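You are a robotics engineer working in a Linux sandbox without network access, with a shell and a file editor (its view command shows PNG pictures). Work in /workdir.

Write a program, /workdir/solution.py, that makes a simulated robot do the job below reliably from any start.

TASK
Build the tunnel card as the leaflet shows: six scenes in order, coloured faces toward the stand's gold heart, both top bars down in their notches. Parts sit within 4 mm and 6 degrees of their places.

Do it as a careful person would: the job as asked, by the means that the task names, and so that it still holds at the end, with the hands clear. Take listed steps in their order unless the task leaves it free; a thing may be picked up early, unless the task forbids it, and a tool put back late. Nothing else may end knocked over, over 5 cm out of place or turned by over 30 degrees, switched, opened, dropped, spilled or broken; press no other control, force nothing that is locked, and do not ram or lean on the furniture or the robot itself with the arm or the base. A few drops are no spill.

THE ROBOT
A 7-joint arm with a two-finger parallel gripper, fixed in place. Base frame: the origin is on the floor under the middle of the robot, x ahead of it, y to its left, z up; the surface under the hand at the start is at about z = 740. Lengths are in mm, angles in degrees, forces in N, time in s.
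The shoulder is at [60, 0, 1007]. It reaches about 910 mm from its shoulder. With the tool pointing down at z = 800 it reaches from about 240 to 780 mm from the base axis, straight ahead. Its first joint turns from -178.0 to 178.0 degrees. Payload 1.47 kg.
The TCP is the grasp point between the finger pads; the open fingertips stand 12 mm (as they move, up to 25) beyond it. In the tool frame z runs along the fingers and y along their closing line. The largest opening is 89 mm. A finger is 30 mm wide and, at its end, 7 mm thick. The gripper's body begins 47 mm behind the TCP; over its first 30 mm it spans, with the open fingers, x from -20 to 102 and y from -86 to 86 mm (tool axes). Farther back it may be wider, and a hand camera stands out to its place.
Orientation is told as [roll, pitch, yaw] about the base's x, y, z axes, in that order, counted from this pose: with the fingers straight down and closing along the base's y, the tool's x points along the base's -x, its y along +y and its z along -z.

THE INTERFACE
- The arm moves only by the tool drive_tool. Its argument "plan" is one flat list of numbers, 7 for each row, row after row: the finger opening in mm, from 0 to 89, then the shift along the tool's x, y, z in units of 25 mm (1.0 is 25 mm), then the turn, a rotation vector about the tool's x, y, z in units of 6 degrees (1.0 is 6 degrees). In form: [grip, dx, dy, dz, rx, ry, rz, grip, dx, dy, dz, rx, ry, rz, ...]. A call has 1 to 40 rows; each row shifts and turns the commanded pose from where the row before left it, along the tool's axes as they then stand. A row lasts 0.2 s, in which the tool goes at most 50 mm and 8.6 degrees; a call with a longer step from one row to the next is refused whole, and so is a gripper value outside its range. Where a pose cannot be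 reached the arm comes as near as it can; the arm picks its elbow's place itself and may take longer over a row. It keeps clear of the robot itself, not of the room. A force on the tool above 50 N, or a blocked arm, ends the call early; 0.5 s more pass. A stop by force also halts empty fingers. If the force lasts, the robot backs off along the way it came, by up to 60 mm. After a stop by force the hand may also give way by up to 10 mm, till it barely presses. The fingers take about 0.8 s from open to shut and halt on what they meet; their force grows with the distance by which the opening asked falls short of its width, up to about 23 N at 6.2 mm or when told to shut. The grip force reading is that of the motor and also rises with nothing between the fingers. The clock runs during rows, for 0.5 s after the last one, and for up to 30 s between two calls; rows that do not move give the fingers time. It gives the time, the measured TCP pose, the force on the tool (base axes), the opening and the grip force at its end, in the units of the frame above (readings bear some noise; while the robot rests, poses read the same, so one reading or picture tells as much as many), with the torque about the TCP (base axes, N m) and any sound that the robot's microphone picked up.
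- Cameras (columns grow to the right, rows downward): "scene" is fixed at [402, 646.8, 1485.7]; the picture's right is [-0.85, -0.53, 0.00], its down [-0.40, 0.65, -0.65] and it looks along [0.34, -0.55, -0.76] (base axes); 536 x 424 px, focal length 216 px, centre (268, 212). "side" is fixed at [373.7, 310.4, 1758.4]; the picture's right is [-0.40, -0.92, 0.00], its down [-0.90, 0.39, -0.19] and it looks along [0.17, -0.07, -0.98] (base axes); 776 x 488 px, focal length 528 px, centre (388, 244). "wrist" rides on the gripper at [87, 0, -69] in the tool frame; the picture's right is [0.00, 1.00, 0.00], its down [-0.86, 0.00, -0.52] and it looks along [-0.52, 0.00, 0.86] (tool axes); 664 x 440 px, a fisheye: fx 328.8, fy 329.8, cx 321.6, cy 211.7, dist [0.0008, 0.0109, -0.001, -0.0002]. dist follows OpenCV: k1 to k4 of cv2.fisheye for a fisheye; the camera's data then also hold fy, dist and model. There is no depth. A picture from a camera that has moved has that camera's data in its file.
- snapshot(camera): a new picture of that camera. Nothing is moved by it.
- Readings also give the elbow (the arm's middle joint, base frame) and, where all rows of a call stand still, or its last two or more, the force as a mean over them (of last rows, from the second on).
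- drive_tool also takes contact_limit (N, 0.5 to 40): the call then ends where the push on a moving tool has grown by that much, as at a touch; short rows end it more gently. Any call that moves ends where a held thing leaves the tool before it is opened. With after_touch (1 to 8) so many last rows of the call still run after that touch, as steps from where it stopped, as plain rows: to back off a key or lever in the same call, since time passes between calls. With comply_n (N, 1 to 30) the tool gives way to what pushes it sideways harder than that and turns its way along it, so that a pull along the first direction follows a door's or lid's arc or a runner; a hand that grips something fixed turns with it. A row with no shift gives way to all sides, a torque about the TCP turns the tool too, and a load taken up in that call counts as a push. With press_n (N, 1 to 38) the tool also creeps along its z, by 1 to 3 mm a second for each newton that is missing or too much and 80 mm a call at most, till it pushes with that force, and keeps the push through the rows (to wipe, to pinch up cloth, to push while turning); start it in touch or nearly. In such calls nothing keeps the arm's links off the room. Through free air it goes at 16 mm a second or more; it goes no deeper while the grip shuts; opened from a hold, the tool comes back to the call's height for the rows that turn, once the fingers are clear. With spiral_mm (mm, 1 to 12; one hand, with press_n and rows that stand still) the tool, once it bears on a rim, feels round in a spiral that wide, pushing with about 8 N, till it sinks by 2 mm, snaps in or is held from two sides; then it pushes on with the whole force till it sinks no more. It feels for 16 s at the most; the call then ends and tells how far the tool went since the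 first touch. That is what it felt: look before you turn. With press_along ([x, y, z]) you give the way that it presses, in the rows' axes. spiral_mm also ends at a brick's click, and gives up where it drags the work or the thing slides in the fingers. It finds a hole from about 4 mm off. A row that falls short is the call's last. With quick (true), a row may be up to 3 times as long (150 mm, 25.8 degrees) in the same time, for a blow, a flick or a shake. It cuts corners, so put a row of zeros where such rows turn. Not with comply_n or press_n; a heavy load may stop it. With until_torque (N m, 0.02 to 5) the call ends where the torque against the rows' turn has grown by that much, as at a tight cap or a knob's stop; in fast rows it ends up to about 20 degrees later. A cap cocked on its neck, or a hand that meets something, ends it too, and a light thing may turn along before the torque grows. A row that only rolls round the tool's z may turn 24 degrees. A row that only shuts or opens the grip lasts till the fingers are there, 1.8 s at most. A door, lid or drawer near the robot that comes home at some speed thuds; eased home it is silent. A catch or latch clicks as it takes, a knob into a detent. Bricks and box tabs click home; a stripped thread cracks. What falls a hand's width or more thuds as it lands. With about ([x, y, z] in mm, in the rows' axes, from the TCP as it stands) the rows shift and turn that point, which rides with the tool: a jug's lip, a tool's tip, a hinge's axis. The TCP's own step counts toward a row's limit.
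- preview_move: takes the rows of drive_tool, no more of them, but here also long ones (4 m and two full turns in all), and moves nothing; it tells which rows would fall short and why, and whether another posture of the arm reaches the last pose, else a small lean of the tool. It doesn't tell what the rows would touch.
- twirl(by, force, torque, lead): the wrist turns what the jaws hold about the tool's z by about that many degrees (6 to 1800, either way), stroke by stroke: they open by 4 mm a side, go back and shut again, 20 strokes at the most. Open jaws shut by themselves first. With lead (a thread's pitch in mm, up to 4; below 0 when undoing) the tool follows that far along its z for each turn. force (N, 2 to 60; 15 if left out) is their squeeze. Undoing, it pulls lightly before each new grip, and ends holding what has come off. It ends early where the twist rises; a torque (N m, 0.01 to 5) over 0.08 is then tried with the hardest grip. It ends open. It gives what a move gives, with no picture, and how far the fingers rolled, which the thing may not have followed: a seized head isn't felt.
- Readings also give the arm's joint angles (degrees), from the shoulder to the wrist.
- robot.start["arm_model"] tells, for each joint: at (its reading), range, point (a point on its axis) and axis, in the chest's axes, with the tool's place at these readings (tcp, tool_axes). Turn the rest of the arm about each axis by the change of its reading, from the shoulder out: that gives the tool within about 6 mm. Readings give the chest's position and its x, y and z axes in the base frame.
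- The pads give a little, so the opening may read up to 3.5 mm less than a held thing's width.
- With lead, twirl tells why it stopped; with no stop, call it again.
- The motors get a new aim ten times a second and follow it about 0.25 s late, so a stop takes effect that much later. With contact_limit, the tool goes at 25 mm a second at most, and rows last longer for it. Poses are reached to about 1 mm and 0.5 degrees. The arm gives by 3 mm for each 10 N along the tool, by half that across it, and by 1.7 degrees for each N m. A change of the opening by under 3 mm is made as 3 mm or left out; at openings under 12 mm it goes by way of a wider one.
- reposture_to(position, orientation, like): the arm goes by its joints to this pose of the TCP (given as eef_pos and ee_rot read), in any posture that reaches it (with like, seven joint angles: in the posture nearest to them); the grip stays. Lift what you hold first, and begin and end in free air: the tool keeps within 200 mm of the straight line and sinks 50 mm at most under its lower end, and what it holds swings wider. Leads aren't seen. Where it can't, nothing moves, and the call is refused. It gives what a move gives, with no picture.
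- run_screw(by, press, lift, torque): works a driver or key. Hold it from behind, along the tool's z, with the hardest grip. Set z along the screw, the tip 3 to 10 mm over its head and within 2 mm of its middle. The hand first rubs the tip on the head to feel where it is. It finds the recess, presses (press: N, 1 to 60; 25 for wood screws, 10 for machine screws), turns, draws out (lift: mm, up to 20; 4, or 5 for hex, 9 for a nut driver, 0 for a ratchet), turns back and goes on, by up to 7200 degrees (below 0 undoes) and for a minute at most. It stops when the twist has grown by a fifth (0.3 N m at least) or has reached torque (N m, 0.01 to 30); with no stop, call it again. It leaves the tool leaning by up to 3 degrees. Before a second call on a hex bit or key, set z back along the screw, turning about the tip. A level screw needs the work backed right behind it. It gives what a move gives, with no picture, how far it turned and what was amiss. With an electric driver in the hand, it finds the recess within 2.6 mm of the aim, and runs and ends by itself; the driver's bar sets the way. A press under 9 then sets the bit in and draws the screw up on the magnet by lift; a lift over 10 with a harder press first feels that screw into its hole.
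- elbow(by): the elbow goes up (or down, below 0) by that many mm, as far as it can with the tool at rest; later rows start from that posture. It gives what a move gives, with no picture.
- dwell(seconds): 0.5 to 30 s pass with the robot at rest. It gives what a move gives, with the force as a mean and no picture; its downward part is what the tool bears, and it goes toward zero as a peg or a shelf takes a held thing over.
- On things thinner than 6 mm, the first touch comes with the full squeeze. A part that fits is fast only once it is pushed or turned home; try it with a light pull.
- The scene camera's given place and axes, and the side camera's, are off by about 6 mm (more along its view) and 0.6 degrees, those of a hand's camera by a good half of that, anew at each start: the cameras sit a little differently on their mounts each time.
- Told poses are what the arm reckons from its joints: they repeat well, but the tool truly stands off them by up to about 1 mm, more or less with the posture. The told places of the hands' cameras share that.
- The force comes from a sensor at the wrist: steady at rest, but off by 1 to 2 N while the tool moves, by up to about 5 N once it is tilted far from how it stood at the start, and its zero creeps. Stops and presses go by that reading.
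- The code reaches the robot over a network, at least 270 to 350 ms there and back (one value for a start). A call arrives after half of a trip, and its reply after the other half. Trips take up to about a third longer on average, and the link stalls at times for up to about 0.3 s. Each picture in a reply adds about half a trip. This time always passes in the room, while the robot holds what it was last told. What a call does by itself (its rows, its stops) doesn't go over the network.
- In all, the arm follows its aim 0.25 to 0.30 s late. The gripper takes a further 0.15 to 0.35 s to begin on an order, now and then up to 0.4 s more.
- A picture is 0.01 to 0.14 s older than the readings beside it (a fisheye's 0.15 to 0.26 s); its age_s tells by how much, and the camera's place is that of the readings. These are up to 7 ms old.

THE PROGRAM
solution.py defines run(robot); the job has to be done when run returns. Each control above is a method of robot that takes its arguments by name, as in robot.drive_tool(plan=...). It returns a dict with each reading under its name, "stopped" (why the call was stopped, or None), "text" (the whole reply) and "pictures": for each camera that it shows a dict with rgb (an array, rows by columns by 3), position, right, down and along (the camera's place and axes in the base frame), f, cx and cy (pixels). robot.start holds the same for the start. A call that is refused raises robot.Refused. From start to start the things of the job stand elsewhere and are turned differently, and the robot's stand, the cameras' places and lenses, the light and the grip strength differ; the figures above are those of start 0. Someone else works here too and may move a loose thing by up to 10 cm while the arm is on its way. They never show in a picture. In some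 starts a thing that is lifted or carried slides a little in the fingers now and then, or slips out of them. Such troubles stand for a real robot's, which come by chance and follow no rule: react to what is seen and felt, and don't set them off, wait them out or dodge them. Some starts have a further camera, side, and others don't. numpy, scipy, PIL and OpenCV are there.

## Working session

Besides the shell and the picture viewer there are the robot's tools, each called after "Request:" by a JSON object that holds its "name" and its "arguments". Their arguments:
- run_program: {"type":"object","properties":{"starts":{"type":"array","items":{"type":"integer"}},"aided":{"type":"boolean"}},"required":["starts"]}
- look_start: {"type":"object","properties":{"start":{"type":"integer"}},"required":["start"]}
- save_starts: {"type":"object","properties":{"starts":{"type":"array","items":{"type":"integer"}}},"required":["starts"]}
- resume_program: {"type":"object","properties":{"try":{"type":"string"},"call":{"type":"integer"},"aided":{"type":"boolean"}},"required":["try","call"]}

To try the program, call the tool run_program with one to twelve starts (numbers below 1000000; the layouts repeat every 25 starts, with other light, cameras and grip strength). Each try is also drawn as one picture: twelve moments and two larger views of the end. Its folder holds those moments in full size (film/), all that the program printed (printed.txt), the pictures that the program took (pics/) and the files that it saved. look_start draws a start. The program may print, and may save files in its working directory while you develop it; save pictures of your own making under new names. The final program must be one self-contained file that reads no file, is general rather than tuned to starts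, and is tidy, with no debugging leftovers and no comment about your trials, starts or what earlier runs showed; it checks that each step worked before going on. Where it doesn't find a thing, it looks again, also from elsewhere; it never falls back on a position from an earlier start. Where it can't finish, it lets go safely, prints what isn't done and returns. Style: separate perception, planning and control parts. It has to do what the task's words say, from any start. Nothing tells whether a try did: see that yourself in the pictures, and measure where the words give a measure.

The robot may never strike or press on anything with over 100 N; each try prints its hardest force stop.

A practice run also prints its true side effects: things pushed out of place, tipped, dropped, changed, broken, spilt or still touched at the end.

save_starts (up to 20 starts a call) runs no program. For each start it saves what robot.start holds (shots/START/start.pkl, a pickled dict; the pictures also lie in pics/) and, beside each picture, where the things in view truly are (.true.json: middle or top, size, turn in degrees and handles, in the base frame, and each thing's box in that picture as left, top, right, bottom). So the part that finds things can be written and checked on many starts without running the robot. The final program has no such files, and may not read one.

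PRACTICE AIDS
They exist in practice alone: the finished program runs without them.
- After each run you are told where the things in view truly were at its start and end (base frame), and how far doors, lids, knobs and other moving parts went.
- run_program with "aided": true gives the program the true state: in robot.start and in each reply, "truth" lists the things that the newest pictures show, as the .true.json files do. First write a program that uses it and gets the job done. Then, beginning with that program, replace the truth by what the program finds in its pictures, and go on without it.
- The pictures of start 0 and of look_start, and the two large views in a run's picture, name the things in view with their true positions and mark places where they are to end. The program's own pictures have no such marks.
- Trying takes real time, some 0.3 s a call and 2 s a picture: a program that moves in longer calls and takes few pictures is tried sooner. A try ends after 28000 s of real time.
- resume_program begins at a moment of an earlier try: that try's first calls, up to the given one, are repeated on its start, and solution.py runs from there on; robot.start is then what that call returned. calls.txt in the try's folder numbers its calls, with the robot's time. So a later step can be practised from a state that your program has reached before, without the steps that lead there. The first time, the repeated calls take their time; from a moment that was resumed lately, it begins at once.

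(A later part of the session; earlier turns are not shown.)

```bash
cd /workdir; cat src/3_perception.py
```

```text
# ======================================================================================
# Perception
# ======================================================================================

# Hues as (log red/green, log blue/green), counted from the board's teal to cancel the light's cast.
HUES = (("teal", 0.02, -0.01), ("grey", 0.39, -0.03), ("timber", 0.60, -0.32), ("timber", 0.74, -0.20),
        ("navy", 0.15, 0.41), ("purple", 0.56, 0.41), ("green", -0.26, -0.25), ("red", 1.15, -0.03),
        ("pink", 0.77, 0.15), ("yellow", 0.40, -0.47))
COLOURS = [name for name, _, _ in HUES] + ["walnut"]      # walnut is timber darker than DARK
DARK = -0.32
TYPICAL_TEAL = np.array([-0.37, 0.03, 4.85], np.float32)

Edges = namedtuple("Edges", "picture points pixels normals missed")
Fit = namedtuple("Fit", "pose hits misses doubt")


class Picture:
    """A picture with its camera, and each pixel's colour class."""

    def __init__(self, shot, mount=np.eye(4), hand=None):
        axes = np.column_stack([shot["right"], shot["down"], shot["along"]])
        self.told = frame(shot["position"], Rotation.from_matrix(axes).as_matrix())
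        self.pose = self.told @ mount
        self.focal = np.array([shot["f"], shot.get("fy", shot["f"])])
        self.centre = np.array([shot["cx"], shot["cy"]])
        self.lens = np.r_[1.0, shot["dist"]] if shot.get("model") == "fisheye" else None
        self.hand = hand or Boxes.spanning()
        self.rgb = np.asarray(shot["rgb"], np.float32)
        self.size = np.array(self.rgb.shape[1::-1])
        logs = np.log(cv2.GaussianBlur(self.rgb, (0, 0), 0.8) + 8)
        tone = np.dstack([logs[..., 0] - logs[..., 1], logs[..., 2] - logs[..., 1], logs.mean(2)])
        teal = (tone[..., 0] < -0.24) & (np.abs(tone[..., 1]) < 0.17)
        tone -= np.median(tone[teal], axis=0) if teal.sum() > 1500 else TYPICAL_TEAL
        self.hue = np.argmin([(tone[..., 0] - a) ** 2 + (tone[..., 1] - b) ** 2 for _, a, b in HUES], axis=0)
        self.brightness = tone[..., 2].copy()
        self.hue[self.mask("timber") & (self.brightness < DARK)] = COLOURS.index("walnut")

    @property
    def eye(self):
        return self.pose[:3, 3]

    def mask(self, *colours):
        return np.array([name in colours for name in COLOURS])[self.hue]

    def _bend(self, angle):
        return angle * np.polynomial.polynomial.polyval(angle ** 2, self.lens)

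    def project(self, points, camera=None):
        camera = self.pose if camera is None else camera
        local = (points - camera[:3, 3]) @ camera[:3, :3]
        if self.lens is None:
            return local[..., :2] / local[..., 2:] * self.focal + self.centre
        radius = norm(local[..., :2], axis=-1, keepdims=True) + 1e-9
        return local[..., :2] / radius * self._bend(np.arctan2(radius, local[..., 2:])) * self.focal + self.centre

    def rays(self, pixels):
        flat = (pixels - self.centre) / self.focal
        if self.lens is None:
            return unit(np.c_[flat, np.ones(len(flat))]) @ self.pose[:3, :3].T
        angles = np.linspace(0, 1.6, 200)
        angle = np.interp(norm(flat, axis=1), self._bend(angles), angles)
        return np.c_[unit(flat) * np.sin(angle)[:, None], np.cos(angle)] @ self.pose[:3, :3].T

    def on_level(self, pixels, height):
        """Where the pixels' rays come down to a height."""
        rays = self.rays(pixels)
        return self.eye + rays * (height - self.eye[2]) / np.minimum(rays[:, 2:], -0.05)

    def holds(self, pixels, border=8):
        inside = ((pixels > border) & (pixels < self.size - border)).all(-1)
        return inside if self.lens is None else inside & (norm((pixels - self.centre) / self.focal, axis=-1) < 1.0)

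    def sees(self, points, screens):
        return self.holds(self.project(points)) & ~(screens + self.hand).crossed(self.eye, points, margin=2.5)

    def share(self, mask, points, screens):
        """How many of the points that are in sight lie on the mask, and how many are in sight."""
        seen = points[self.sees(points, screens)]
        return np.array([sample(mask, self.project(seen)).sum() if len(seen) else 0.0, len(seen)])


def sample(image, pixels):
    grid = pixels.reshape(-1, pixels.shape[-2], 2).astype(np.float32)
    values = cv2.remap(image.astype(np.float32, copy=False), grid, None, cv2.INTER_LINEAR)
    return values.reshape(pixels.shape[:-1] + image.shape[2:])


def pixels_of(mask):
    return np.argwhere(mask)[:, ::-1].astype(float)


def opened(mask, size):
    return cv2.morphologyEx(mask.astype(np.uint8), cv2.MORPH_OPEN, np.ones((size, size), np.uint8)) > 0


# ---- Fine poses, from the outlines of known shapes


def find_steps(picture, colours, pixels, normals, reach, against=None):
    """Finds where the colours end along each normal. Gives the places, which count, and where the colours lack."""
    offsets = np.arange(-reach - 4, reach + 4.1, 0.5)
    lines = pixels[:, None] + offsets[:, None] * normals[:, None]
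    own = sample(picture.mask(*colours), lines)
    other = 1 - own if against is None else sample(picture.mask(*against), lines)
    inside, outside = (own[:, 2:-14] + own[:, 4:-12]) / 2, (other[:, 12:-4] + other[:, 14:-2]) / 2
    if colours == WOOD:
        # Pale wood also ends where darker wood or shade begins.
        brightness = sample(picture.brightness, lines)
        outside = np.maximum(outside, (brightness[:, 3:-13] - brightness[:, 13:-3]).clip(0, 0.4) / 0.4)
    rows = np.arange(len(pixels))
    best = (inside + outside - 0.02 * np.abs(offsets[8:-8])).argmax(1)
    across = normals[:, None, ::-1] * (1, -1)
    profile = np.mean([sample(picture.rgb, lines + side * across) for side in (-1, 0, 1)], axis=0)
    window = profile[rows[:, None], best[:, None] + np.arange(1, 16)]
    contrast = window[:, -1] - window[:, 0]
    blend = ((window - window[:, :1]) * contrast[:, None]).sum(2) / ((contrast ** 2).sum(1)[:, None] + 1e-6)
    place = offsets[best + 8] + 3.5 - 0.5 * (blend.clip(-0.2, 1.2).sum(1) - 0.5)
    found = (inside[rows, best] > 0.7) & (outside[rows, best] > 0.45) & (norm(contrast, axis=1) > 14)
    lacking = own[:, len(offsets) // 2 - 7:len(offsets) // 2 - 2].max(1) < 0.3
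    return pixels + place[:, None] * normals, found, lacking


def find_edges(picture, body, pose, screens, reach):
    """Looks for a body's outline near where this pose puts it."""
    eye = carry(inv(pose), picture.eye)
    points, along = body.edges
    outward = unit(np.cross(along, points - eye))
    one_side, other_side = (body.shape.crossed(eye, points + side * outward, beyond=True) for side in (0.3, -0.3))
    outward[one_side] *= -1
    keep = (one_side != other_side) & ~body.shape.crossed(eye, points + 2.5 * outward, beyond=True)
    keep &= body.shape.crossed(eye, points - 2.5 * outward, beyond=True)
    keep &= picture.sees(carry(pose, points), screens)
    if not keep.any():
        return Edges(picture, np.zeros((0, 3)), np.zeros((0, 2)), np.zeros((0, 2)), 0)
    points = points[keep]
    pixels, ahead, out = (picture.project(carry(pose, points + 0.5 * way)) for way in (0, along[keep], outward[keep]))
    normals = unit(ahead - pixels)[:, ::-1] * (1, -1)
    normals *= np.sign(((out - pixels) * normals).sum(1, keepdims=True))
    against = None if isinstance(body, Plate) else ("grey",) if "teal" in body.colours else ("teal",)
    places, found, lacking = find_steps(picture, body.colours_from(eye), pixels, normals, reach, against)
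    return Edges(picture, points[found], places[found], normals[found], int(lacking.sum()))


def edge_errors(edges, pose, camera=None):
    return ((edges.picture.project(carry(pose, edges.points), camera) - edges.pixels) * edges.normals).sum(1)


def refine(body, guess, pictures, screens, spread, pivot=(0, 0, 0)):
    """Fits a body's outline to the pictures; spread tells how far each freedom may be from the guess."""
    def pose(scaled):
        return guess @ shift(*pivot) @ motion(scaled * spread) @ inv(shift(*pivot))

    def errors(scaled):
        return np.concatenate([[]] + [edge_errors(edges, pose(scaled)) for edges in found])

    state = np.zeros(6)
    for reach, scale in ((12, 3.0), (6, 1.0), (2.5, 0.6), (1.5, 0.6)):
        found = [find_edges(picture, body, pose(state), screens, reach) for picture in pictures]
        result = least_squares(lambda scaled: np.r_[errors(scaled), scaled], state, loss="soft_l1", f_scale=scale)
        state = result.x
    slope = result.jac[:-6] / spread
    doubt = np.sqrt(np.diag(inv(slope.T @ slope + np.diag(1 / np.square(spread)))))
    return Fit(pose(state), int((np.abs(errors(state)) < 1.3).sum()), sum(edges.missed for edges in found), doubt)


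def is_sound(fit, hits=25, doubt=1.0):
    return fit is not None and fit.hits >= hits and fit.misses <= 0.15 * fit.hits and fit.doubt[:3].max() < doubt


def calibrate(scene, pictures):
    """Fits the board, the stand and the hand camera's mount together, and gives the mount."""
    board, stand = scene.board.pose, scene.stand.pose
    spread = np.array([20, 20, 5, 20, 20, 5, 5, 4, 4, 6, 0.4, 0.4, 0.4])

    def unpack(scaled):
        v = scaled * spread
        on_board = board @ motion([v[0], v[1], v[6], 0, 0, v[2]])
        return {scene.board: on_board, scene.fixtures: on_board,
                scene.stand: stand @ motion([v[3], v[4], v[6], 0, 0, v[5]])}, motion(v[7:])

    def errors(scaled):
        poses, mount = unpack(scaled)
        return np.concatenate([edge_errors(edges, poses[body], edges.picture.told @ mount)
                               * (1.0 if body is scene.stand else 0.5) for body, edges in found] + [scaled])

    state = np.zeros(len(spread))
    for reach, scale in ((14, 3.0), (7, 1.0), (3, 0.5), (1.5, 0.5)):
        found = [(body, find_edges(picture, body, pose, scene.things([body]), reach))
                 for picture in pictures for body, pose in unpack(state)[0].items()]
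        state = least_squares(errors, state, loss="soft_l1", f_scale=scale).x
        poses, mount = unpack(state)
        for picture in pictures:
            picture.pose = picture.told @ mount
    scene.set_board(poses[scene.board])
    scene.set_stand(poses[scene.stand])
    return mount


# ---- Rough poses, from coloured areas


def find_board(pictures):
    """The pose of the largest teal area on the table, and its size; None if there is none."""
    cell, span = 5.0, 1300.0
    grid = np.zeros((int(2 * span / cell),) * 2, np.uint8)
    for picture in pictures:
        points = picture.on_level(pixels_of(opened(picture.mask("teal"), 3)), TABLE_HEIGHT + BOARD_THICKNESS)
        cells = ((points[norm(points[:, :2], axis=1) < span - cell, :2] + span) / cell).astype(int)
        grid[cells[:, 1], cells[:, 0]] = 1
    grid = opened(cv2.morphologyEx(grid, cv2.MORPH_CLOSE, np.ones((3, 3), np.uint8)), 3)
    count, labels, stats, _ = cv2.connectedComponentsWithStats(grid.astype(np.uint8))
    if count < 2 or stats[1:, cv2.CC_STAT_AREA].max() * cell ** 2 < 20000:
        return None
    area = pixels_of(labels == 1 + stats[1:, cv2.CC_STAT_AREA].argmax())
    centre, size, heading = cv2.minAreaRect(((area + 0.5) * cell - span).astype(np.float32))
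    pose = shift(*centre, TABLE_HEIGHT + BOARD_THICKNESS) @ turn(z=heading + (90 if size[0] > size[1] else 0))
    return pose if pose[:2, 0] @ pose[:2, 3] > 0 else pose @ turn(z=180), np.sort(size)


Clue = namedtuple("Clue", "picture rays distances")
STRIDE = 3


def gather_clue(picture, body, scene):
    """The rays that nothing but this body explains, and each pixel's distance from where the body may be."""
    def thinned(mask):
        return mask[::STRIDE, ::STRIDE]

    def covered_by(shape, margin):
        return shape.crossed(picture.eye, picture.eye + rays, margin, beyond=True).reshape(grey.shape)

    grey, timber, walnut = (thinned(picture.mask(colour)) for colour in ("grey", "timber", "walnut"))
    bright = thinned(picture.brightness)
    pixels = pixels_of(np.ones_like(grey)) * STRIDE
    rays, board = picture.rays(pixels), scene.board.pose
    blind = covered_by(picture.hand, 3) | ~picture.holds(pixels, 2).reshape(grey.shape)
    others = [part for part in scene.parts if part is not body and part.pose is not None]
    cards = covered_by(Boxes.joined(part.boxes for part in others if part.is_card), 3)
    wood = covered_by(Boxes.joined([scene.fixtures.boxes] + [part.boxes for part in others if not part.is_card]), 2.5)
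    on_board = covered_by(scene.board.boxes, -3)
    near_board = covered_by(Boxes.spanning((TABLE_FRONT + 4, 185, -520, 520, -9, -8)).placed(board), 0)
    if body is scene.stand:
        own, possible = walnut & near_board & ~wood, ~thinned(picture.mask("teal"))
    else:
        stand = covered_by(scene.stand.boxes, 2.5)
        if body.is_card:
            face = thinned(picture.mask(*body.colours))
            back = grey & on_board & ~cards & ~wood & (~stand | (bright > 0)) & ~covered_by(BOARD_LABEL.placed(board), 0)
            own, possible = face | back, face | grey | cards | wood | stand
        else:
            own, possible = timber & near_board & ~wood & (~stand | (bright > -0.2)), timber | cards | walnut & ~stand
    distances = cv2.distanceTransform((~(possible | blind)).astype(np.uint8), cv2.DIST_L2, 3) * STRIDE
    return Clue(picture, rays[opened(own & ~blind, 2).ravel()], distances)


def densest_spot(clues, scene):
    """The place above the board that most of the clues' rays pass; None if there are too few."""
    grid = np.mgrid[-220:220:15, -520:520:15, 5:140:30].reshape(3, -1).T
    spots, votes = carry(scene.board.pose, grid), np.zeros(len(grid))
    for clue in clues:
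        rays, ways = clue.rays[::1 + len(clue.rays) // 300], spots - clue.picture.eye
        off = (ways ** 2).sum(1)[:, None] - (ways @ rays.T) ** 2
        votes += np.sqrt(np.exp(-off / (2 * 45.0 ** 2)).sum(1) * len(clue.rays) / max(len(rays), 1))
    return spots[votes.argmax()] if votes.max() > 6 else None


def mismatch(body, clues, poses, floor):
    """For many poses at once: how badly the body covers its rays and keeps to where it may be."""
    def penalty(distance):
        return (distance / (distance + 5) + np.minimum(distance, 80) / 250).mean(1)

    ends = np.vstack([body.shape.centre - body.shape.half, body.shape.centre + body.shape.half])
    middle, half = (ends.min(0) + ends.max(0)) / 2, np.ptp(ends, axis=0) / 2
    axes, places = poses[:, :3, :3], poses[:, :3, 3]
    points = body.solid_points() @ axes.transpose(0, 2, 1) + places[:, None]
    total = np.maximum(floor - points[..., 2].min(1), 0) / 20
    for picture, rays, distances in clues:
        if len(rays) > 10:
            ways = rays[::1 + len(rays) // 120] @ axes
            eye = (picture.eye - places)[:, None] @ axes - middle
            i, j = [1, 2, 0], [2, 0, 1]
            a, b = ways[..., i], ways[..., j]
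            apart = np.abs(eye[..., i] * b - eye[..., j] * a) - half[i] * np.abs(b) - half[j] * np.abs(a)
            total += penalty(np.maximum((apart / (np.hypot(a, b) + 1e-9)).max(2), 0)) * min(len(rays) / 150, 1)
        pixels = picture.project(points)
        total += penalty(sample(distances, pixels / STRIDE) * norm(points - picture.eye, axis=2) / picture.focal[0])
    return total


def search_pose(body, clues, spot, scene):
    """The best pose near a spot, by a random search that narrows down; the stand stays flat on the board."""
    random = np.random.default_rng(0)
    free = np.ones(6) if isinstance(body, Plate) else np.array([1.0, 1, 0, 0, 0, 1])

    def jittered(poses, distance, angle):
        steps = random.normal(size=(len(poses), 6)) * free * random.uniform(0.2, 1.3, (len(poses), 1))
        moved = poses.copy()
        moved[:, :3, :3] = Rotation.from_rotvec(steps[:, 3:] * angle, degrees=True).as_matrix() @ poses[:, :3, :3]
        moved[:, :3, 3] += steps[:, :3] * distance
        return moved

    floor = scene.level - BOARD_THICKNESS - 2
    seed = frame(np.r_[spot[:2], spot[2] if free.all() else scene.level])
    poses = jittered(np.tile(seed, (1500, 1, 1)), 30, 150)
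    costs = mismatch(body, clues, poses, floor)
    for size, count in zip(np.geomspace(20, 0.7, 36), np.geomspace(150, 4, 36).astype(int)):
        best = costs.argsort()[:count]
        brood = 450 // count
        family = jittered(np.repeat(poses[best], brood, axis=0), size, size)
        family[::brood] = poses[best]
        costs = mismatch(body, clues, family, floor)
        chosen = costs.reshape(count, brood).argmin(1) + np.arange(count) * brood
        poses, costs = family[chosen], costs[chosen]
    return poses[costs.argmin()]


# ---- The things of the job

FLAT_SPREAD = np.array([4, 4, 0.01, 0.001, 0.001, 2.0])
STANDING_SPREAD = np.array([6, 0.5, 4, 3, 2, 0.2])
SEATED_SPREAD = np.array([3, 5, 3, 3, 2, 2.0])
FREE_SPREAD = np.array([6, 6, 6, 5, 5, 5.0])
HELD_SPREAD = np.array([1, 4, 0, 0, 0, 1.0])
SINKING_SPREAD = np.array([0, 100, 0, 0, 0, 0.0])


def track_stand(scene, pictures, guess):
    riders = [part.shape.placed(guess @ inv(scene.stand.pose) @ part.pose) for part in scene.parts if part.seated]
    screens = scene.things([scene.stand] + [part for part in scene.parts if part.seated]) + Boxes.joined(riders)
    return refine(scene.stand, guess, pictures, screens, FLAT_SPREAD)


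def search_stand(scene, pictures):
    """Fits the stand wherever it is now, facing about as before; None if it isn't seen."""
    clues = [gather_clue(picture, scene.stand, scene) for picture in pictures]
    spot = densest_spot(clues, scene)
    if spot is None:
        return None
    rough = search_pose(scene.stand, clues, spot, scene)
    guesses = [rough @ turn(z=angle) for angle in (0, 90, 180, 270)]
    fits = [track_stand(scene, pictures, track_stand(scene, pictures, guess).pose)
            for guess in guesses if guess[:3, 0] @ scene.stand.pose[:3, 0] > 0]
    return max(fits, key=lambda fit: fit.hits - fit.misses)


def update_stand(scene, pictures):
    """Brings the stand's pose up to date, and tells whether the pictures bear it out."""
    fit = track_stand(scene, pictures, scene.stand.pose)
    if difference(fit.pose, scene.stand.pose)[0] > 2:
        fit = track_stand(scene, pictures, fit.pose)
    if not is_sound(fit) and fit.misses > 8:
        fit = search_stand(scene, pictures)
    if is_sound(fit, hits=40, doubt=0.4):
        scene.set_stand(fit.pose)
    return is_sound(fit, hits=15, doubt=1.5) and difference(fit.pose, scene.stand.pose)[0] < 2.5


def shows_heart(scene, pictures, pose):
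    """Whether the gold heart is where this pose of the stand puts it."""
    points = carry(pose, HEART + np.mgrid[0:1, -2:3, -2:3].reshape(3, -1).T)
    gold, seen = sum((picture.share(picture.mask("yellow"), points, scene.things([scene.stand]))
                      for picture in pictures if carry(inv(pose), picture.eye)[0] < HEART[0] - 40), np.zeros(2))
    return gold > 0.3 * max(seen, 10)


def identify_cards(scene, pictures):
    """Tells by colour which card stands in which slot; a card that isn't seen there is left without a pose."""
    model, slots = scene.cards[0], scene.slots()
    strip = model.solid_points()
    strip = strip[strip[:, 1] > model.half[1] - 12]
    shares = np.zeros((len(scene.cards), len(slots)))
    for (i, card), (j, slot) in product(enumerate(scene.cards), enumerate(slots)):
        screens = Boxes.joined(model.shape.placed(other) for other in slots if other is not slot)
        hits, seen = sum(picture.share(picture.mask(*card.colours), carry(slot, strip), screens) for picture in pictures)
        shares[i, j] = hits / max(seen, 5)
    for i, j in zip(*linear_sum_assignment(-shares)):
        scene.cards[i].pose = slots[j] if shares[i, j] > 0.25 else None


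def fit_standing(scene, part, pictures):
    """Fits a plate that stands on its lower edge near its expected pose."""
    spread = SEATED_SPREAD if part.seated else STANDING_SPREAD
    return refine(part, part.pose, pictures, scene.things([part]), spread, pivot=(0, -part.half[1], 0))


def find_roughly(scene, part, pictures):
    return densest_spot([gather_clue(picture, part, scene) for picture in pictures], scene)


def fit_anyhow(scene, part, pictures):
    """Fits a plate that may lie or lean in any way; None if it isn't seen."""
    clues = [gather_clue(picture, part, scene) for picture in pictures]
    spot = densest_spot(clues, scene)
    if spot is None:
        return None
    pose, screens = search_pose(part, clues, spot, scene), scene.things([part])
    if part.is_card and face_evidence(part, pose, pictures, screens) < 0:
        pose = pose @ turn(y=180)
    pose = refine(part, pose, pictures, screens, FREE_SPREAD).pose
    pose = max((pose, pose @ turn(z=180)), key=lambda way: notch_evidence(part, way, pictures, screens))
    fit = refine(part, pose, pictures, screens, FREE_SPREAD)
    flat = laid_flat(scene, part, fit.pose)
    if flat is not None:
        lying = refine(part, flat, pictures, screens, FLAT_SPREAD)
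        if lying.hits > 0.8 * fit.hits and part.shape.placed(lying.pose).gap(screens) > -1.5:
            return lying
    return fit


def laid_flat(scene, part, pose):
    """The pose lying flat on the board, the rails or the table that is close to this one; None if there is none."""
    normal = pose[:3, 2] * np.sign(pose[2, 2])
    heights = scene.level + part.half[2] + np.array([0, RAIL_HEIGHT, -BOARD_THICKNESS])
    height = heights[np.abs(heights - pose[2, 3]).argmin()]
    if angle_between(normal, Z) > (3 if part.is_card else 12) or abs(height - pose[2, 3]) > 3:
        return None
    levelling = turn(*unit(np.cross(normal, Z)) * angle_between(normal, Z))
    return shift(*pose[:2, 3], height) @ levelling @ frame(axes=pose[:3, :3])


def face_evidence(card, pose, pictures, screens):
    """Positive if the pictures show the coloured face on the side where this pose has it."""
    points, evidence = carry(pose, card.solid_points()), 0.0
    for picture in pictures:
        coloured, grey = (picture.share(picture.mask(*colours), points, screens)[0]
                          for colours in (card.colours, ("grey",)))
        evidence += (coloured - grey) * unit(carry(inv(pose), picture.eye))[2]
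    return evidence


def notch_evidence(part, pose, pictures, screens):
    """Positive if the pictures show gaps where this pose has the notches."""
    evidence = 0.0
    for picture in pictures:
        gaps, left, right = (carry(pose, part.notch_points() + (step, 0, 0)) for step in (0, -11, 11))
        seen = picture.sees(gaps, screens) & picture.sees(left, screens) & picture.sees(right, screens)
        gaps, left, right = (np.log(sample(picture.rgb, picture.project(points)) + 8) for points in (gaps, left, right))
        contrast = np.minimum(norm(gaps - left, axis=1), norm(gaps - right, axis=1)).clip(0, 0.4)
        evidence += (contrast[seen] - 0.12).sum() * abs(unit(carry(inv(pose), picture.eye))[2])
    return evidence


def outer_corner(picture, card, pose):
    """The corner of a held card that stands out farthest from the hand, in the card's frame."""
    corners = np.array(list(product((-1, 1), (-1, 1), (0,)))) * card.half
    return corners[picture.project(carry(pose, corners))[:, 1].argmin()]


def find_held_corner(picture, card, pose):
    """The pixel at which a held card, seen edge-on, ends; None if it isn't seen."""
    column, row = picture.project(carry(pose, outer_corner(picture, card, pose))).round().astype(int)
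    band = np.zeros(picture.hue.shape, np.uint8)
    band[:, max(column - 14, 0):column + 15] = picture.mask(*card.colours)[:, max(column - 14, 0):column + 15]
    _, labels = cv2.connectedComponents(band)
    stem = labels[max(row + 45, 0):row + 110]
    if np.count_nonzero(stem) < 60:
        return None
    rim = pixels_of(labels == np.bincount(stem[stem > 0]).argmax())
    top = rim[:, 1].min()
    tip = np.array([[rim[(rim[:, 1] > top) & (rim[:, 1] < top + 6), 0].mean(), top]])
    place, found, _ = find_steps(picture, card.colours, tip, np.array([[0.0, -1.0]]), 1.5)
    return None if top < 5 else place[0] if found[0] else tip[0]


def fit_held(picture, card, pose, pixel, spread, pivot):
    """The likeliest pose of a held card whose outer corner is seen at this pixel."""
    def moved(scaled):
        return pose @ shift(*pivot) @ motion(scaled * spread) @ inv(shift(*pivot))

    def errors(scaled):
        return np.r_[(picture.project(carry(moved(scaled), corner)) - pixel)[1] / 0.4, scaled]

    corner = outer_corner(picture, card, pose)
    return moved(least_squares(errors, np.zeros(6)).x)
```

```bash
cd /workdir; cat src/4_planning.py
```

```text
# ======================================================================================
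# Planning
# ======================================================================================

# The tool in the part's frame once it is held, and as the fingers shut; their opening before that,
# and the width between them after.
Grip = namedtuple("Grip", "in_part at_pick opening width depth")

# How a part is lowered into a place: from which height down to which, how deep the place is,
# and the offsets along and across the part that are tried when it meets the rim.
Fitting = namedtuple("Fitting", "hover stop depth offsets")
GROOVE = Fitting(44, -6, 30, ((0, 0), (2.5, 0), (-2.5, 0), (0, 1.5), (0, -1.5), (5, 0), (-5, 0), (0, 0)))
NOTCHES = Fitting(42, 10, 19, ((0, 0), (2, 0), (-2, 0), (0, 1.3), (0, -1.3), (0, 0)))
SLOT = Fitting(40, -10, RAIL_HEIGHT, ((0, 0), (0, 1.2), (0, -1.2), (0, 2.4), (0, -2.4), (0, 0)))
SURFACE = Fitting(25, -8, np.inf, ((0, 0),))

Place = namedtuple("Place", "pose fitting")
Transfer = namedtuple("Transfer", "grip pick place")

FROM_TOP = frame(axes=np.column_stack([X, Z, -Y]))
RELEASE_PLAY = 11.0
STEEPEST_LEAN = 62.0
REGRIP_COST = 45.0


def tool_at(position, heading, lean=(0, 0)):
    """A tool pose with the camera on the heading's side, its back leaning by these angles toward x and y."""
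    return shift(*position) @ turn(-lean[1], lean[0]) @ turn(z=heading + 180) @ TOOL_DOWN


def stance(pose):
    """Position, heading and lean of a tool pose, with the heading that the wrist can turn to."""
    lean = -unit(pose[:2, 2]) * leaning(pose)
    twist = bearing(pose[:3, 0] @ turn(-lean[1], lean[0])[:3, :3]) - bearing(pose[:3, 3])
    return np.r_[pose[:3, 3], bearing(pose[:3, 3]) + (twist + 180) % 360 - 180, lean]


def leaning(pose):
    return angle_between(pose[:3, 2], -Z)


def twisting(pose):
    return abs(stance(pose)[3] - bearing(pose[:3, 3]))


def backed_off(pose, distance):
    return pose @ shift(z=-distance)


def straightened(part):
    """The pose that a part takes in upright fingers, if it stands almost upright; else its pose as it is."""
    lean = np.degrees(np.arctan2(part.pose[2, 2], part.pose[2, 1]))
    if abs(lean) > 5 or part.pose[2, 1] < 0.9:
        return part.pose
    return part.pose @ shift(y=-part.half[1]) @ turn(x=lean) @ shift(y=part.half[1])


def pinch(part, edge, along, slant, depth, side, pitch, play):
    """A grip on both faces, entering over an edge; with a pitch, one finger scoops under that edge."""
    thickness, tip = 2 * part.half[2], fingertip(2 * part.half[2])
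    entry = turn(z=90 * edge) @ shift(along, part.half[(edge + 1) % 2]) @ turn(z=slant) @ FROM_TOP
    opening = depth * np.tan(np.radians(abs(pitch))) + thickness / np.cos(np.radians(pitch)) + 2 * play
    at_pick = entry @ shift(z=depth / 2) @ turn(x=pitch) @ shift(z=depth / 2 - tip)
    return Grip(entry @ shift(z=depth - tip) @ turn(z=side), at_pick @ turn(z=side), max(opening, 13), thickness, depth)


def clasp(bar, face, along, roll, side, play):
    """A grip on the long edges of a bar that lies on its face."""
    width, depth = 2 * bar.half[1], 2 * bar.half[2] - 1.2
    entry = shift(along) @ turn(x=face) @ shift(z=depth - bar.half[2])
    back = shift(z=-fingertip(width)) @ turn(z=side)
    return Grip(entry @ back, entry @ turn(x=roll) @ back, width + 2 * play, width, depth)


def grip_options(part, pose):
    """Every grip worth a thought for a part in this pose, as its cost and a function that makes it."""
    depths = (34, 30, 26, 22, 14, 9) if part.is_card else (22, 16, 11)
    for edge, slant, pitch in product(range(4), (0, -15, 15, -30, 30, -37, 37, -45, 45), range(-45, 46, 15)):
        lean = leaning(pose @ pinch(part, edge, 0, slant, 10, 0, pitch, 0).at_pick)
        if lean > STEEPEST_LEAN:
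            continue
        length, inward = part.half[edge % 2], np.sin(np.radians(slant))
        for share, depth, side, (play, tight) in product(
                (0, -0.2, 0.2, -0.36, 0.36, -0.6, 0.6, -0.85, 0.85, -1, 1), depths, (0, 180),
                ((9, 0), (5.5, 8)) if pitch == 0 else ((3.5, 0), (2, 8))):
            middle = abs(share * length + 0.7 * depth * inward)
            if middle < length - 4 and (pitch == 0 or depth <= 22):
                cost = depths[0] - depth + 0.5 * (abs(pitch) + middle) + 0.1 * (abs(slant) + lean) + tight
                yield cost, partial(pinch, part, edge, share * length, slant, depth, side, pitch, play)
    if not part.is_card:
        for face, along, roll, side, (play, tight) in product(
                (0, 180), (0, -22, 22, -44, 44), (0, -15, 15), (0, 180), ((7, 0), (3, 8))):
            yield 0.15 * abs(along) + 0.5 * abs(roll) + tight, partial(clasp, part, face, along, roll, side, play)


def is_scoop(grip):
    return difference(grip.in_part, grip.at_pick)[1] > 1


def is_clasp(grip):
    return grip.width == BAR_SIZE[1]


def suits_seat(grip):
    """Whether a grip is deep, square and from the top, so that the part can go straight to its seat."""
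    return grip.depth >= 22 and not is_scoop(grip) and grip.in_part[1, 2] < -0.6


class Kinematics:
    """The arm's chain of joints."""

    def __init__(self, start):
        model, chest = start["arm_model"], frame(start["chest position"], np.transpose(start["chest axes"]))
        self.points, self.axes = carry(chest, model["point"]), unit(np.array(model["axis"]) @ chest[:3, :3].T)
        self.angles = np.array(model["at"])
        self.tool = chest @ frame(model["tcp"], np.transpose(model["tool_axes"]))

    def tool_pose(self, angles):
        pose = np.eye(4)
        for point, axis, angle in zip(self.points, self.axes, angles - self.angles):
            pose = pose @ shift(*point) @ turn(*axis * angle) @ shift(*-point)
        return pose @ self.tool

    def elbow_up(self, pose):
        """The joint angles for a tool pose with no twist in the upper arm."""
        def errors(six):
            error = inv(pose) @ self.tool_pose(np.insert(six, 2, 0))
            return np.r_[error[:3, 3], 5 * rotation_vector(error[:3, :3])]

        side = bearing(pose[:3, 3])
        return np.insert(least_squares(errors, [side, 0, 110, 0, 70, side - stance(pose)[3]]).x, 2, 0)


class Planner:
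    """Finds views and routes that are in reach and clear of the scene."""

    def __init__(self, scene, kinematics):
        self.scene = scene
        self.shoulder, elbow, wrist = kinematics.points[[1, 3, 5]]
        self.arm_length = norm(elbow - self.shoulder) + norm(wrist - elbow)
        hand = carry(inv(kinematics.tool), wrist)
        self.hand_length, self.wrist_offset = -hand[2], norm(hand[:2])

    def in_reach(self, *poses):
        for pose in poses:
            way = backed_off(pose, self.hand_length)[:3, 3] - self.shoulder
            stretch = np.hypot(way @ pose[:3, 2], norm(way @ pose[:3, :2]) - self.wrist_offset)
            if stretch > self.arm_length - 5 or norm(way[:2]) < 230 or twisting(pose) > 160:
                return False
        return True

    def above_all(self, pose, load, gap):
        """The pose, raised as far as needed for the load to pass over everything."""
        return raised(pose, max(0, self.scene.things().heights()[1] + gap - load.placed(pose).heights()[0]))

    def route(self, start, goal, load):
        """Poses from above the start to above the goal, with as much headroom as the reach allows."""
        level = [tool_at(v[:3], v[3], v[4:]) for v in np.linspace(stance(start), stance(goal), 6)]
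        for gap in (30, 22, 15):
            poses = [self.above_all(pose, load, gap) for pose in level]
            if self.in_reach(*poses):
                break
        return poses

    def viewpoint(self, spot, heading, lean, distance, load):
        """A pose that points the hand at a spot, leaning as asked or as the reach requires; None if there is none."""
        inward, obstacles = unit((self.shoulder - spot)[:2]), self.scene.obstacles()
        for extra, farther in product(sorted(range(-42, 49, 6), key=abs), (0, 30, 60)):
            pose = backed_off(tool_at(spot, heading, lean + extra * inward), distance + farther)
            way_in = interpolate(self.above_all(pose, load, 15), pose, 40, 90)
            if self.in_reach(self.above_all(pose, load, 15), pose) \
                    and min(load.placed(step).gap(obstacles) for step in way_in) >= 15:
                return pose
        return None


def seats(scene, part):
    """Its places in the stand; a bar fits either way round."""
    seat = scene.stand.pose @ part.seat
    return [Place(seat, GROOVE)] if part.is_card else [Place(seat @ turn(y=way), NOTCHES) for way in (0, 180)]


def regrips_needed(pose):
    """How often a plate in this pose has to be put down and taken anew before it can go to its seat."""
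    return round(angle_between(pose[:3, 1], Z) / 90) if abs(pose[2, 2]) < 0.2 else 2.5


def rests(scene, part, clasped):
    """Free places to put a part down, in order to take it anew."""
    board = scene.board.pose
    if part.is_card:
        places = [Place(board @ shift(x, y, part.half[(quarters + 1) % 2]) @ turn(z=way) @ FACING_FRONT
                        @ turn(z=90 * quarters), SLOT)
                  for quarters, way, x, y in product(range(4), (0, 180), RACK_SLOTS, RACKS)]
    elif clasped:
        places = [Place(board @ shift(RACK_SLOTS[1], y, RAIL_HEIGHT + part.half[2]) @ turn(z=90) @ turn(y=way), SURFACE)
                  for way, y in product((0, 180), RACKS)]
    else:
        # A bar held upside down is put down aslant, so that it comes to lie on its face.
        upsets = (np.eye(4), turn(z=180) @ turn(x=35), turn(z=180) @ turn(x=-35))
        places = [Place(part.standing(board @ shift(-90, y) @ turn(z=way)) @ upset, SURFACE)
                  for upset, way, y in product(upsets, (0, 180), (-290, -225, 225, 290))]
    others = scene.things([part, scene.fixtures])
    return [place for place in places if part.shape.placed(place.pose).gap(others) > 12]


class TransferPlanner:
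    """Finds grips and places that bring one part into its seat, or nearer to that."""

    def __init__(self, planner, part, ignoring=(), away_from=None):
        """With away_from, the part is only to be put out of the way of that other one."""
        self.planner, self.part, scene = planner, part, planner.scene
        self.obstacles = scene.obstacles([part, *ignoring])
        self.seats = seats(scene, part) if away_from is None else []
        self.rests = {clasped: [place for place in rests(scene, part, clasped)
                                if away_from is None or norm((place.pose - away_from.pose)[:2, 3]) > 200]
                      for clasped in (False, True)}

    def can_let_go(self, grip, place, start):
        goal = place.pose @ grip.in_part
        lowest, hand = raised(goal, max(place.fitting.stop, 0)), hand_shape(grip.width + RELEASE_PLAY)
        return (self.planner.in_reach(lowest) and hand.placed(lowest).gap(self.obstacles) > 0
                and self.planner.in_reach(*self.planner.route(start, goal, hand + self.part.shape.placed(inv(grip.in_part)))))

    def best_place(self, grip, start, origin=None):
        """The best place for the part in this grip, as (cost, place); without an origin, only rests count."""
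        options = [(0, place) for place in self.seats if origin is not None and suits_seat(grip)]
        for place in self.rests[is_clasp(grip)]:
            regrips = regrips_needed(place.pose)
            cost = REGRIP_COST * (1 + regrips) + (5 if place.pose[:2, 2] @ place.pose[:2, 3] > 1 else 0)
            if origin is not None and regrips >= regrips_needed(origin):
                cost += np.inf if norm((place.pose - origin)[:3, 3]) < 25 else 2 * REGRIP_COST
            options.append((cost, place))
        options = [(cost + 0.02 * norm((place.pose - start)[:2, 3]) + 0.03 * twisting(place.pose @ grip.in_part), place)
                   for cost, place in options if cost < np.inf and leaning(place.pose @ grip.in_part) <= 50]
        return next((option for option in sorted(options, key=lambda option: option[0])
                     if self.can_let_go(grip, option[1], start)), None)

    def room_to_pick(self, pose, grip):
        """The hand's clearance on its way to a grip and up again; negative if that is barred or out of reach."""
        planner, pick, hand = self.planner, pose @ grip.at_pick, hand_shape(grip.opening)
        before = backed_off(pick, grip.depth + 12)
        if hand.placed(pick).gap(self.obstacles) < 0 or leaning(pick) > STEEPEST_LEAN:
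            return -1
        entry, part = planner.above_all(before, hand, 15), self.part.shape.placed(pose)
        way_in = [pick, backed_off(pick, grip.depth / 2), before] + interpolate(before, entry, 30, 90)
        way_out = interpolate(pick, planner.above_all(pick, hand, 0), 30, 90)
        if not planner.in_reach(pick, before, entry) or any(hand.placed(step).gap(part) < 1.5 for step in way_in):
            return -1
        return min(hand.placed(step).gap(self.obstacles) for step in way_in + way_out)

    def transfers(self, pose):
        """The transfers from this pose, the best first; each is worked out only when it may be the next."""
        queue = [(cost, order, how) for order, (cost, how) in enumerate(grip_options(self.part, pose))]
        heapq.heapify(queue)
        while queue:
            cost, order, item = heapq.heappop(queue)
            if isinstance(item, Transfer):
                yield item
            elif not isinstance(item, Grip):
                grip = item()
                heapq.heappush(queue, (cost + (0 if suits_seat(grip) else REGRIP_COST), order, grip))
            else:
                pick, room = pose @ item.at_pick, self.room_to_pick(pose, item)
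                best = self.best_place(item, pick, pose) if room > 0 else None
                if best is not None:
                    cost += best[0] - (0 if suits_seat(item) else REGRIP_COST) + 0.03 * twisting(pick) + 4 * max(0, 4 - room)
                    heapq.heappush(queue, (cost, order, Transfer(item, pick, best[1])))


def find_blocker(planner, part):
    """A waiting part that keeps the hand from this one; None if no such part is to blame."""
    near = [other for other in planner.scene.parts if other is not part and other.pose is not None
            and not other.seated and norm((other.pose - part.pose)[:2, 3]) < 250]
    transfer = next(TransferPlanner(planner, part, near).transfers(part.pose), None) if near else None
    if transfer is None:
        return None
    return next((other for other in near if TransferPlanner(planner, part, set(near) - {other})
                 .room_to_pick(part.pose, transfer.grip) <= 0), None)


def sliding_way(planner, part):
    """Shifts that take a fallen part round the things: a card till it juts over the table's edge, a bar into the open."""
    scene, cell = planner.scene, 15.0
    board = scene.board.pose
    start = carry(inv(board), part.pose[:3, 3])
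    on_board = (np.abs(start[:2]) < BOARD_HALF).all()
    lying = shift(*part.pose[:2, 3], scene.level + (4 if on_board else -5)) @ turn(z=bearing(part.pose[:3, 0]))
    others = scene.things([part]) if on_board else scene.things([part]) + scene.board.boxes
    front = (-BOARD_HALF[0] if on_board else TABLE_FRONT) + 10
    limits = BOARD_HALF - 10 if on_board else BOARD_HALF + 200

    def shifted(node):
        return board[:3, :3] @ (max(start[0] + cell * node[0], front) - start[0], cell * node[1], 0)

    def is_goal(node, room):
        if not part.is_card:
            return room >= 20
        rim = part.pose[:3, 3] + shifted(node) - 50 * board[:3, 0]
        return start[0] + cell * node[0] <= front and room > 2 and planner.in_reach(
            backed_off(tool_at(rim, bearing(rim) + 90, -50 * board[:2, 0]), 60))

    queue, done = [(0.0, [(0, 0)])], set()
    while queue:
        cost, nodes = heapq.heappop(queue)
        node = nodes[-1]
        if node in done:
            continue
        done.add(node)
        room = part.shape.placed(shift(*shifted(node)) @ lying).gap(others)
        if norm(shifted(node)) > 12 and is_goal(node, room):
            return [shifted(node) for node in nodes]
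        for step in product((-1, 0, 1), repeat=2):
            ahead = (node[0] + step[0], node[1] + step[1])
            x, y = start[:2] + cell * np.array(ahead)
            if front - cell < x < max(limits[0], start[0] + 1) and abs(y) < max(limits[1], abs(start[1]) + 1):
                heapq.heappush(queue, (cost + norm(step) * (1 + 0.3 * max(0, 8 - room)), nodes + [ahead]))
    return []


def drags(planner, part):
    """Ways to slide a fallen part with the shut fingertips pressed on it, as lists of tool poses, the best first."""
    scene, hand, way = planner.scene, hand_shape(0), sliding_way(planner, part)[:16]
    if not way:
        return
    obstacles, (w, h, t) = scene.obstacles([part]), part.half
    spots = [(u, v) for u in (-0.8 * w, -0.4 * w, 0, 0.4 * w, 0.8 * w) for v in (10 - h, h - 10)] + [(7 - w, 0), (w - 7, 0)]
    tips = [(x, y, fingertip(0)) for x in (-16, 16) for y in (-6.5, 6.5)]
    leans = [(0, 0)] + [size * turn(z=angle)[:2, 0] for size in (20, 35, 48) for angle in range(0, 360, 45)]
    options = []
    for spot, lean, heading in product(spots, leans, range(-90, 180, 45)):
        point = carry(part.pose, (*spot, t * np.sign(part.pose[2, 2])))
        ends = carry(tool_at((0, 0, 0), heading, lean), tips)
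        press = tool_at(point - ends[ends[:, 2] < ends[:, 2].min() + 1.5].mean(0), heading, lean)
        behind = carry(inv(scene.board.pose), point + way[-1])[0] + BOARD_HALF[0]
        off_centre = norm(np.cross(point - part.pose[:3, 3], unit(way[-1])))
        options.append((norm(lean) + 0.1 * twisting(press) + 0.3 * off_centre + 10 * max(0, 20 - behind), press))
    for least in (len(way), min(5, len(way)), 2):
        for _, press in sorted(options, key=lambda option: option[0]):
            above = planner.above_all(press, hand, 15)
            if planner.in_reach(press, above) and hand.placed(raised(press, 4)).gap(part.boxes) > 0 \
                    and all(hand.placed(step).gap(obstacles) > 1 for step in interpolate(press, above, 30, 90)):
                poses = list(takewhile(lambda pose: planner.in_reach(pose) and hand.placed(raised(pose, 1)).gap(obstacles) > 1,
                                       (shift(*step) @ press for step in way)))
                if len(poses) >= least:
                    yield poses
```

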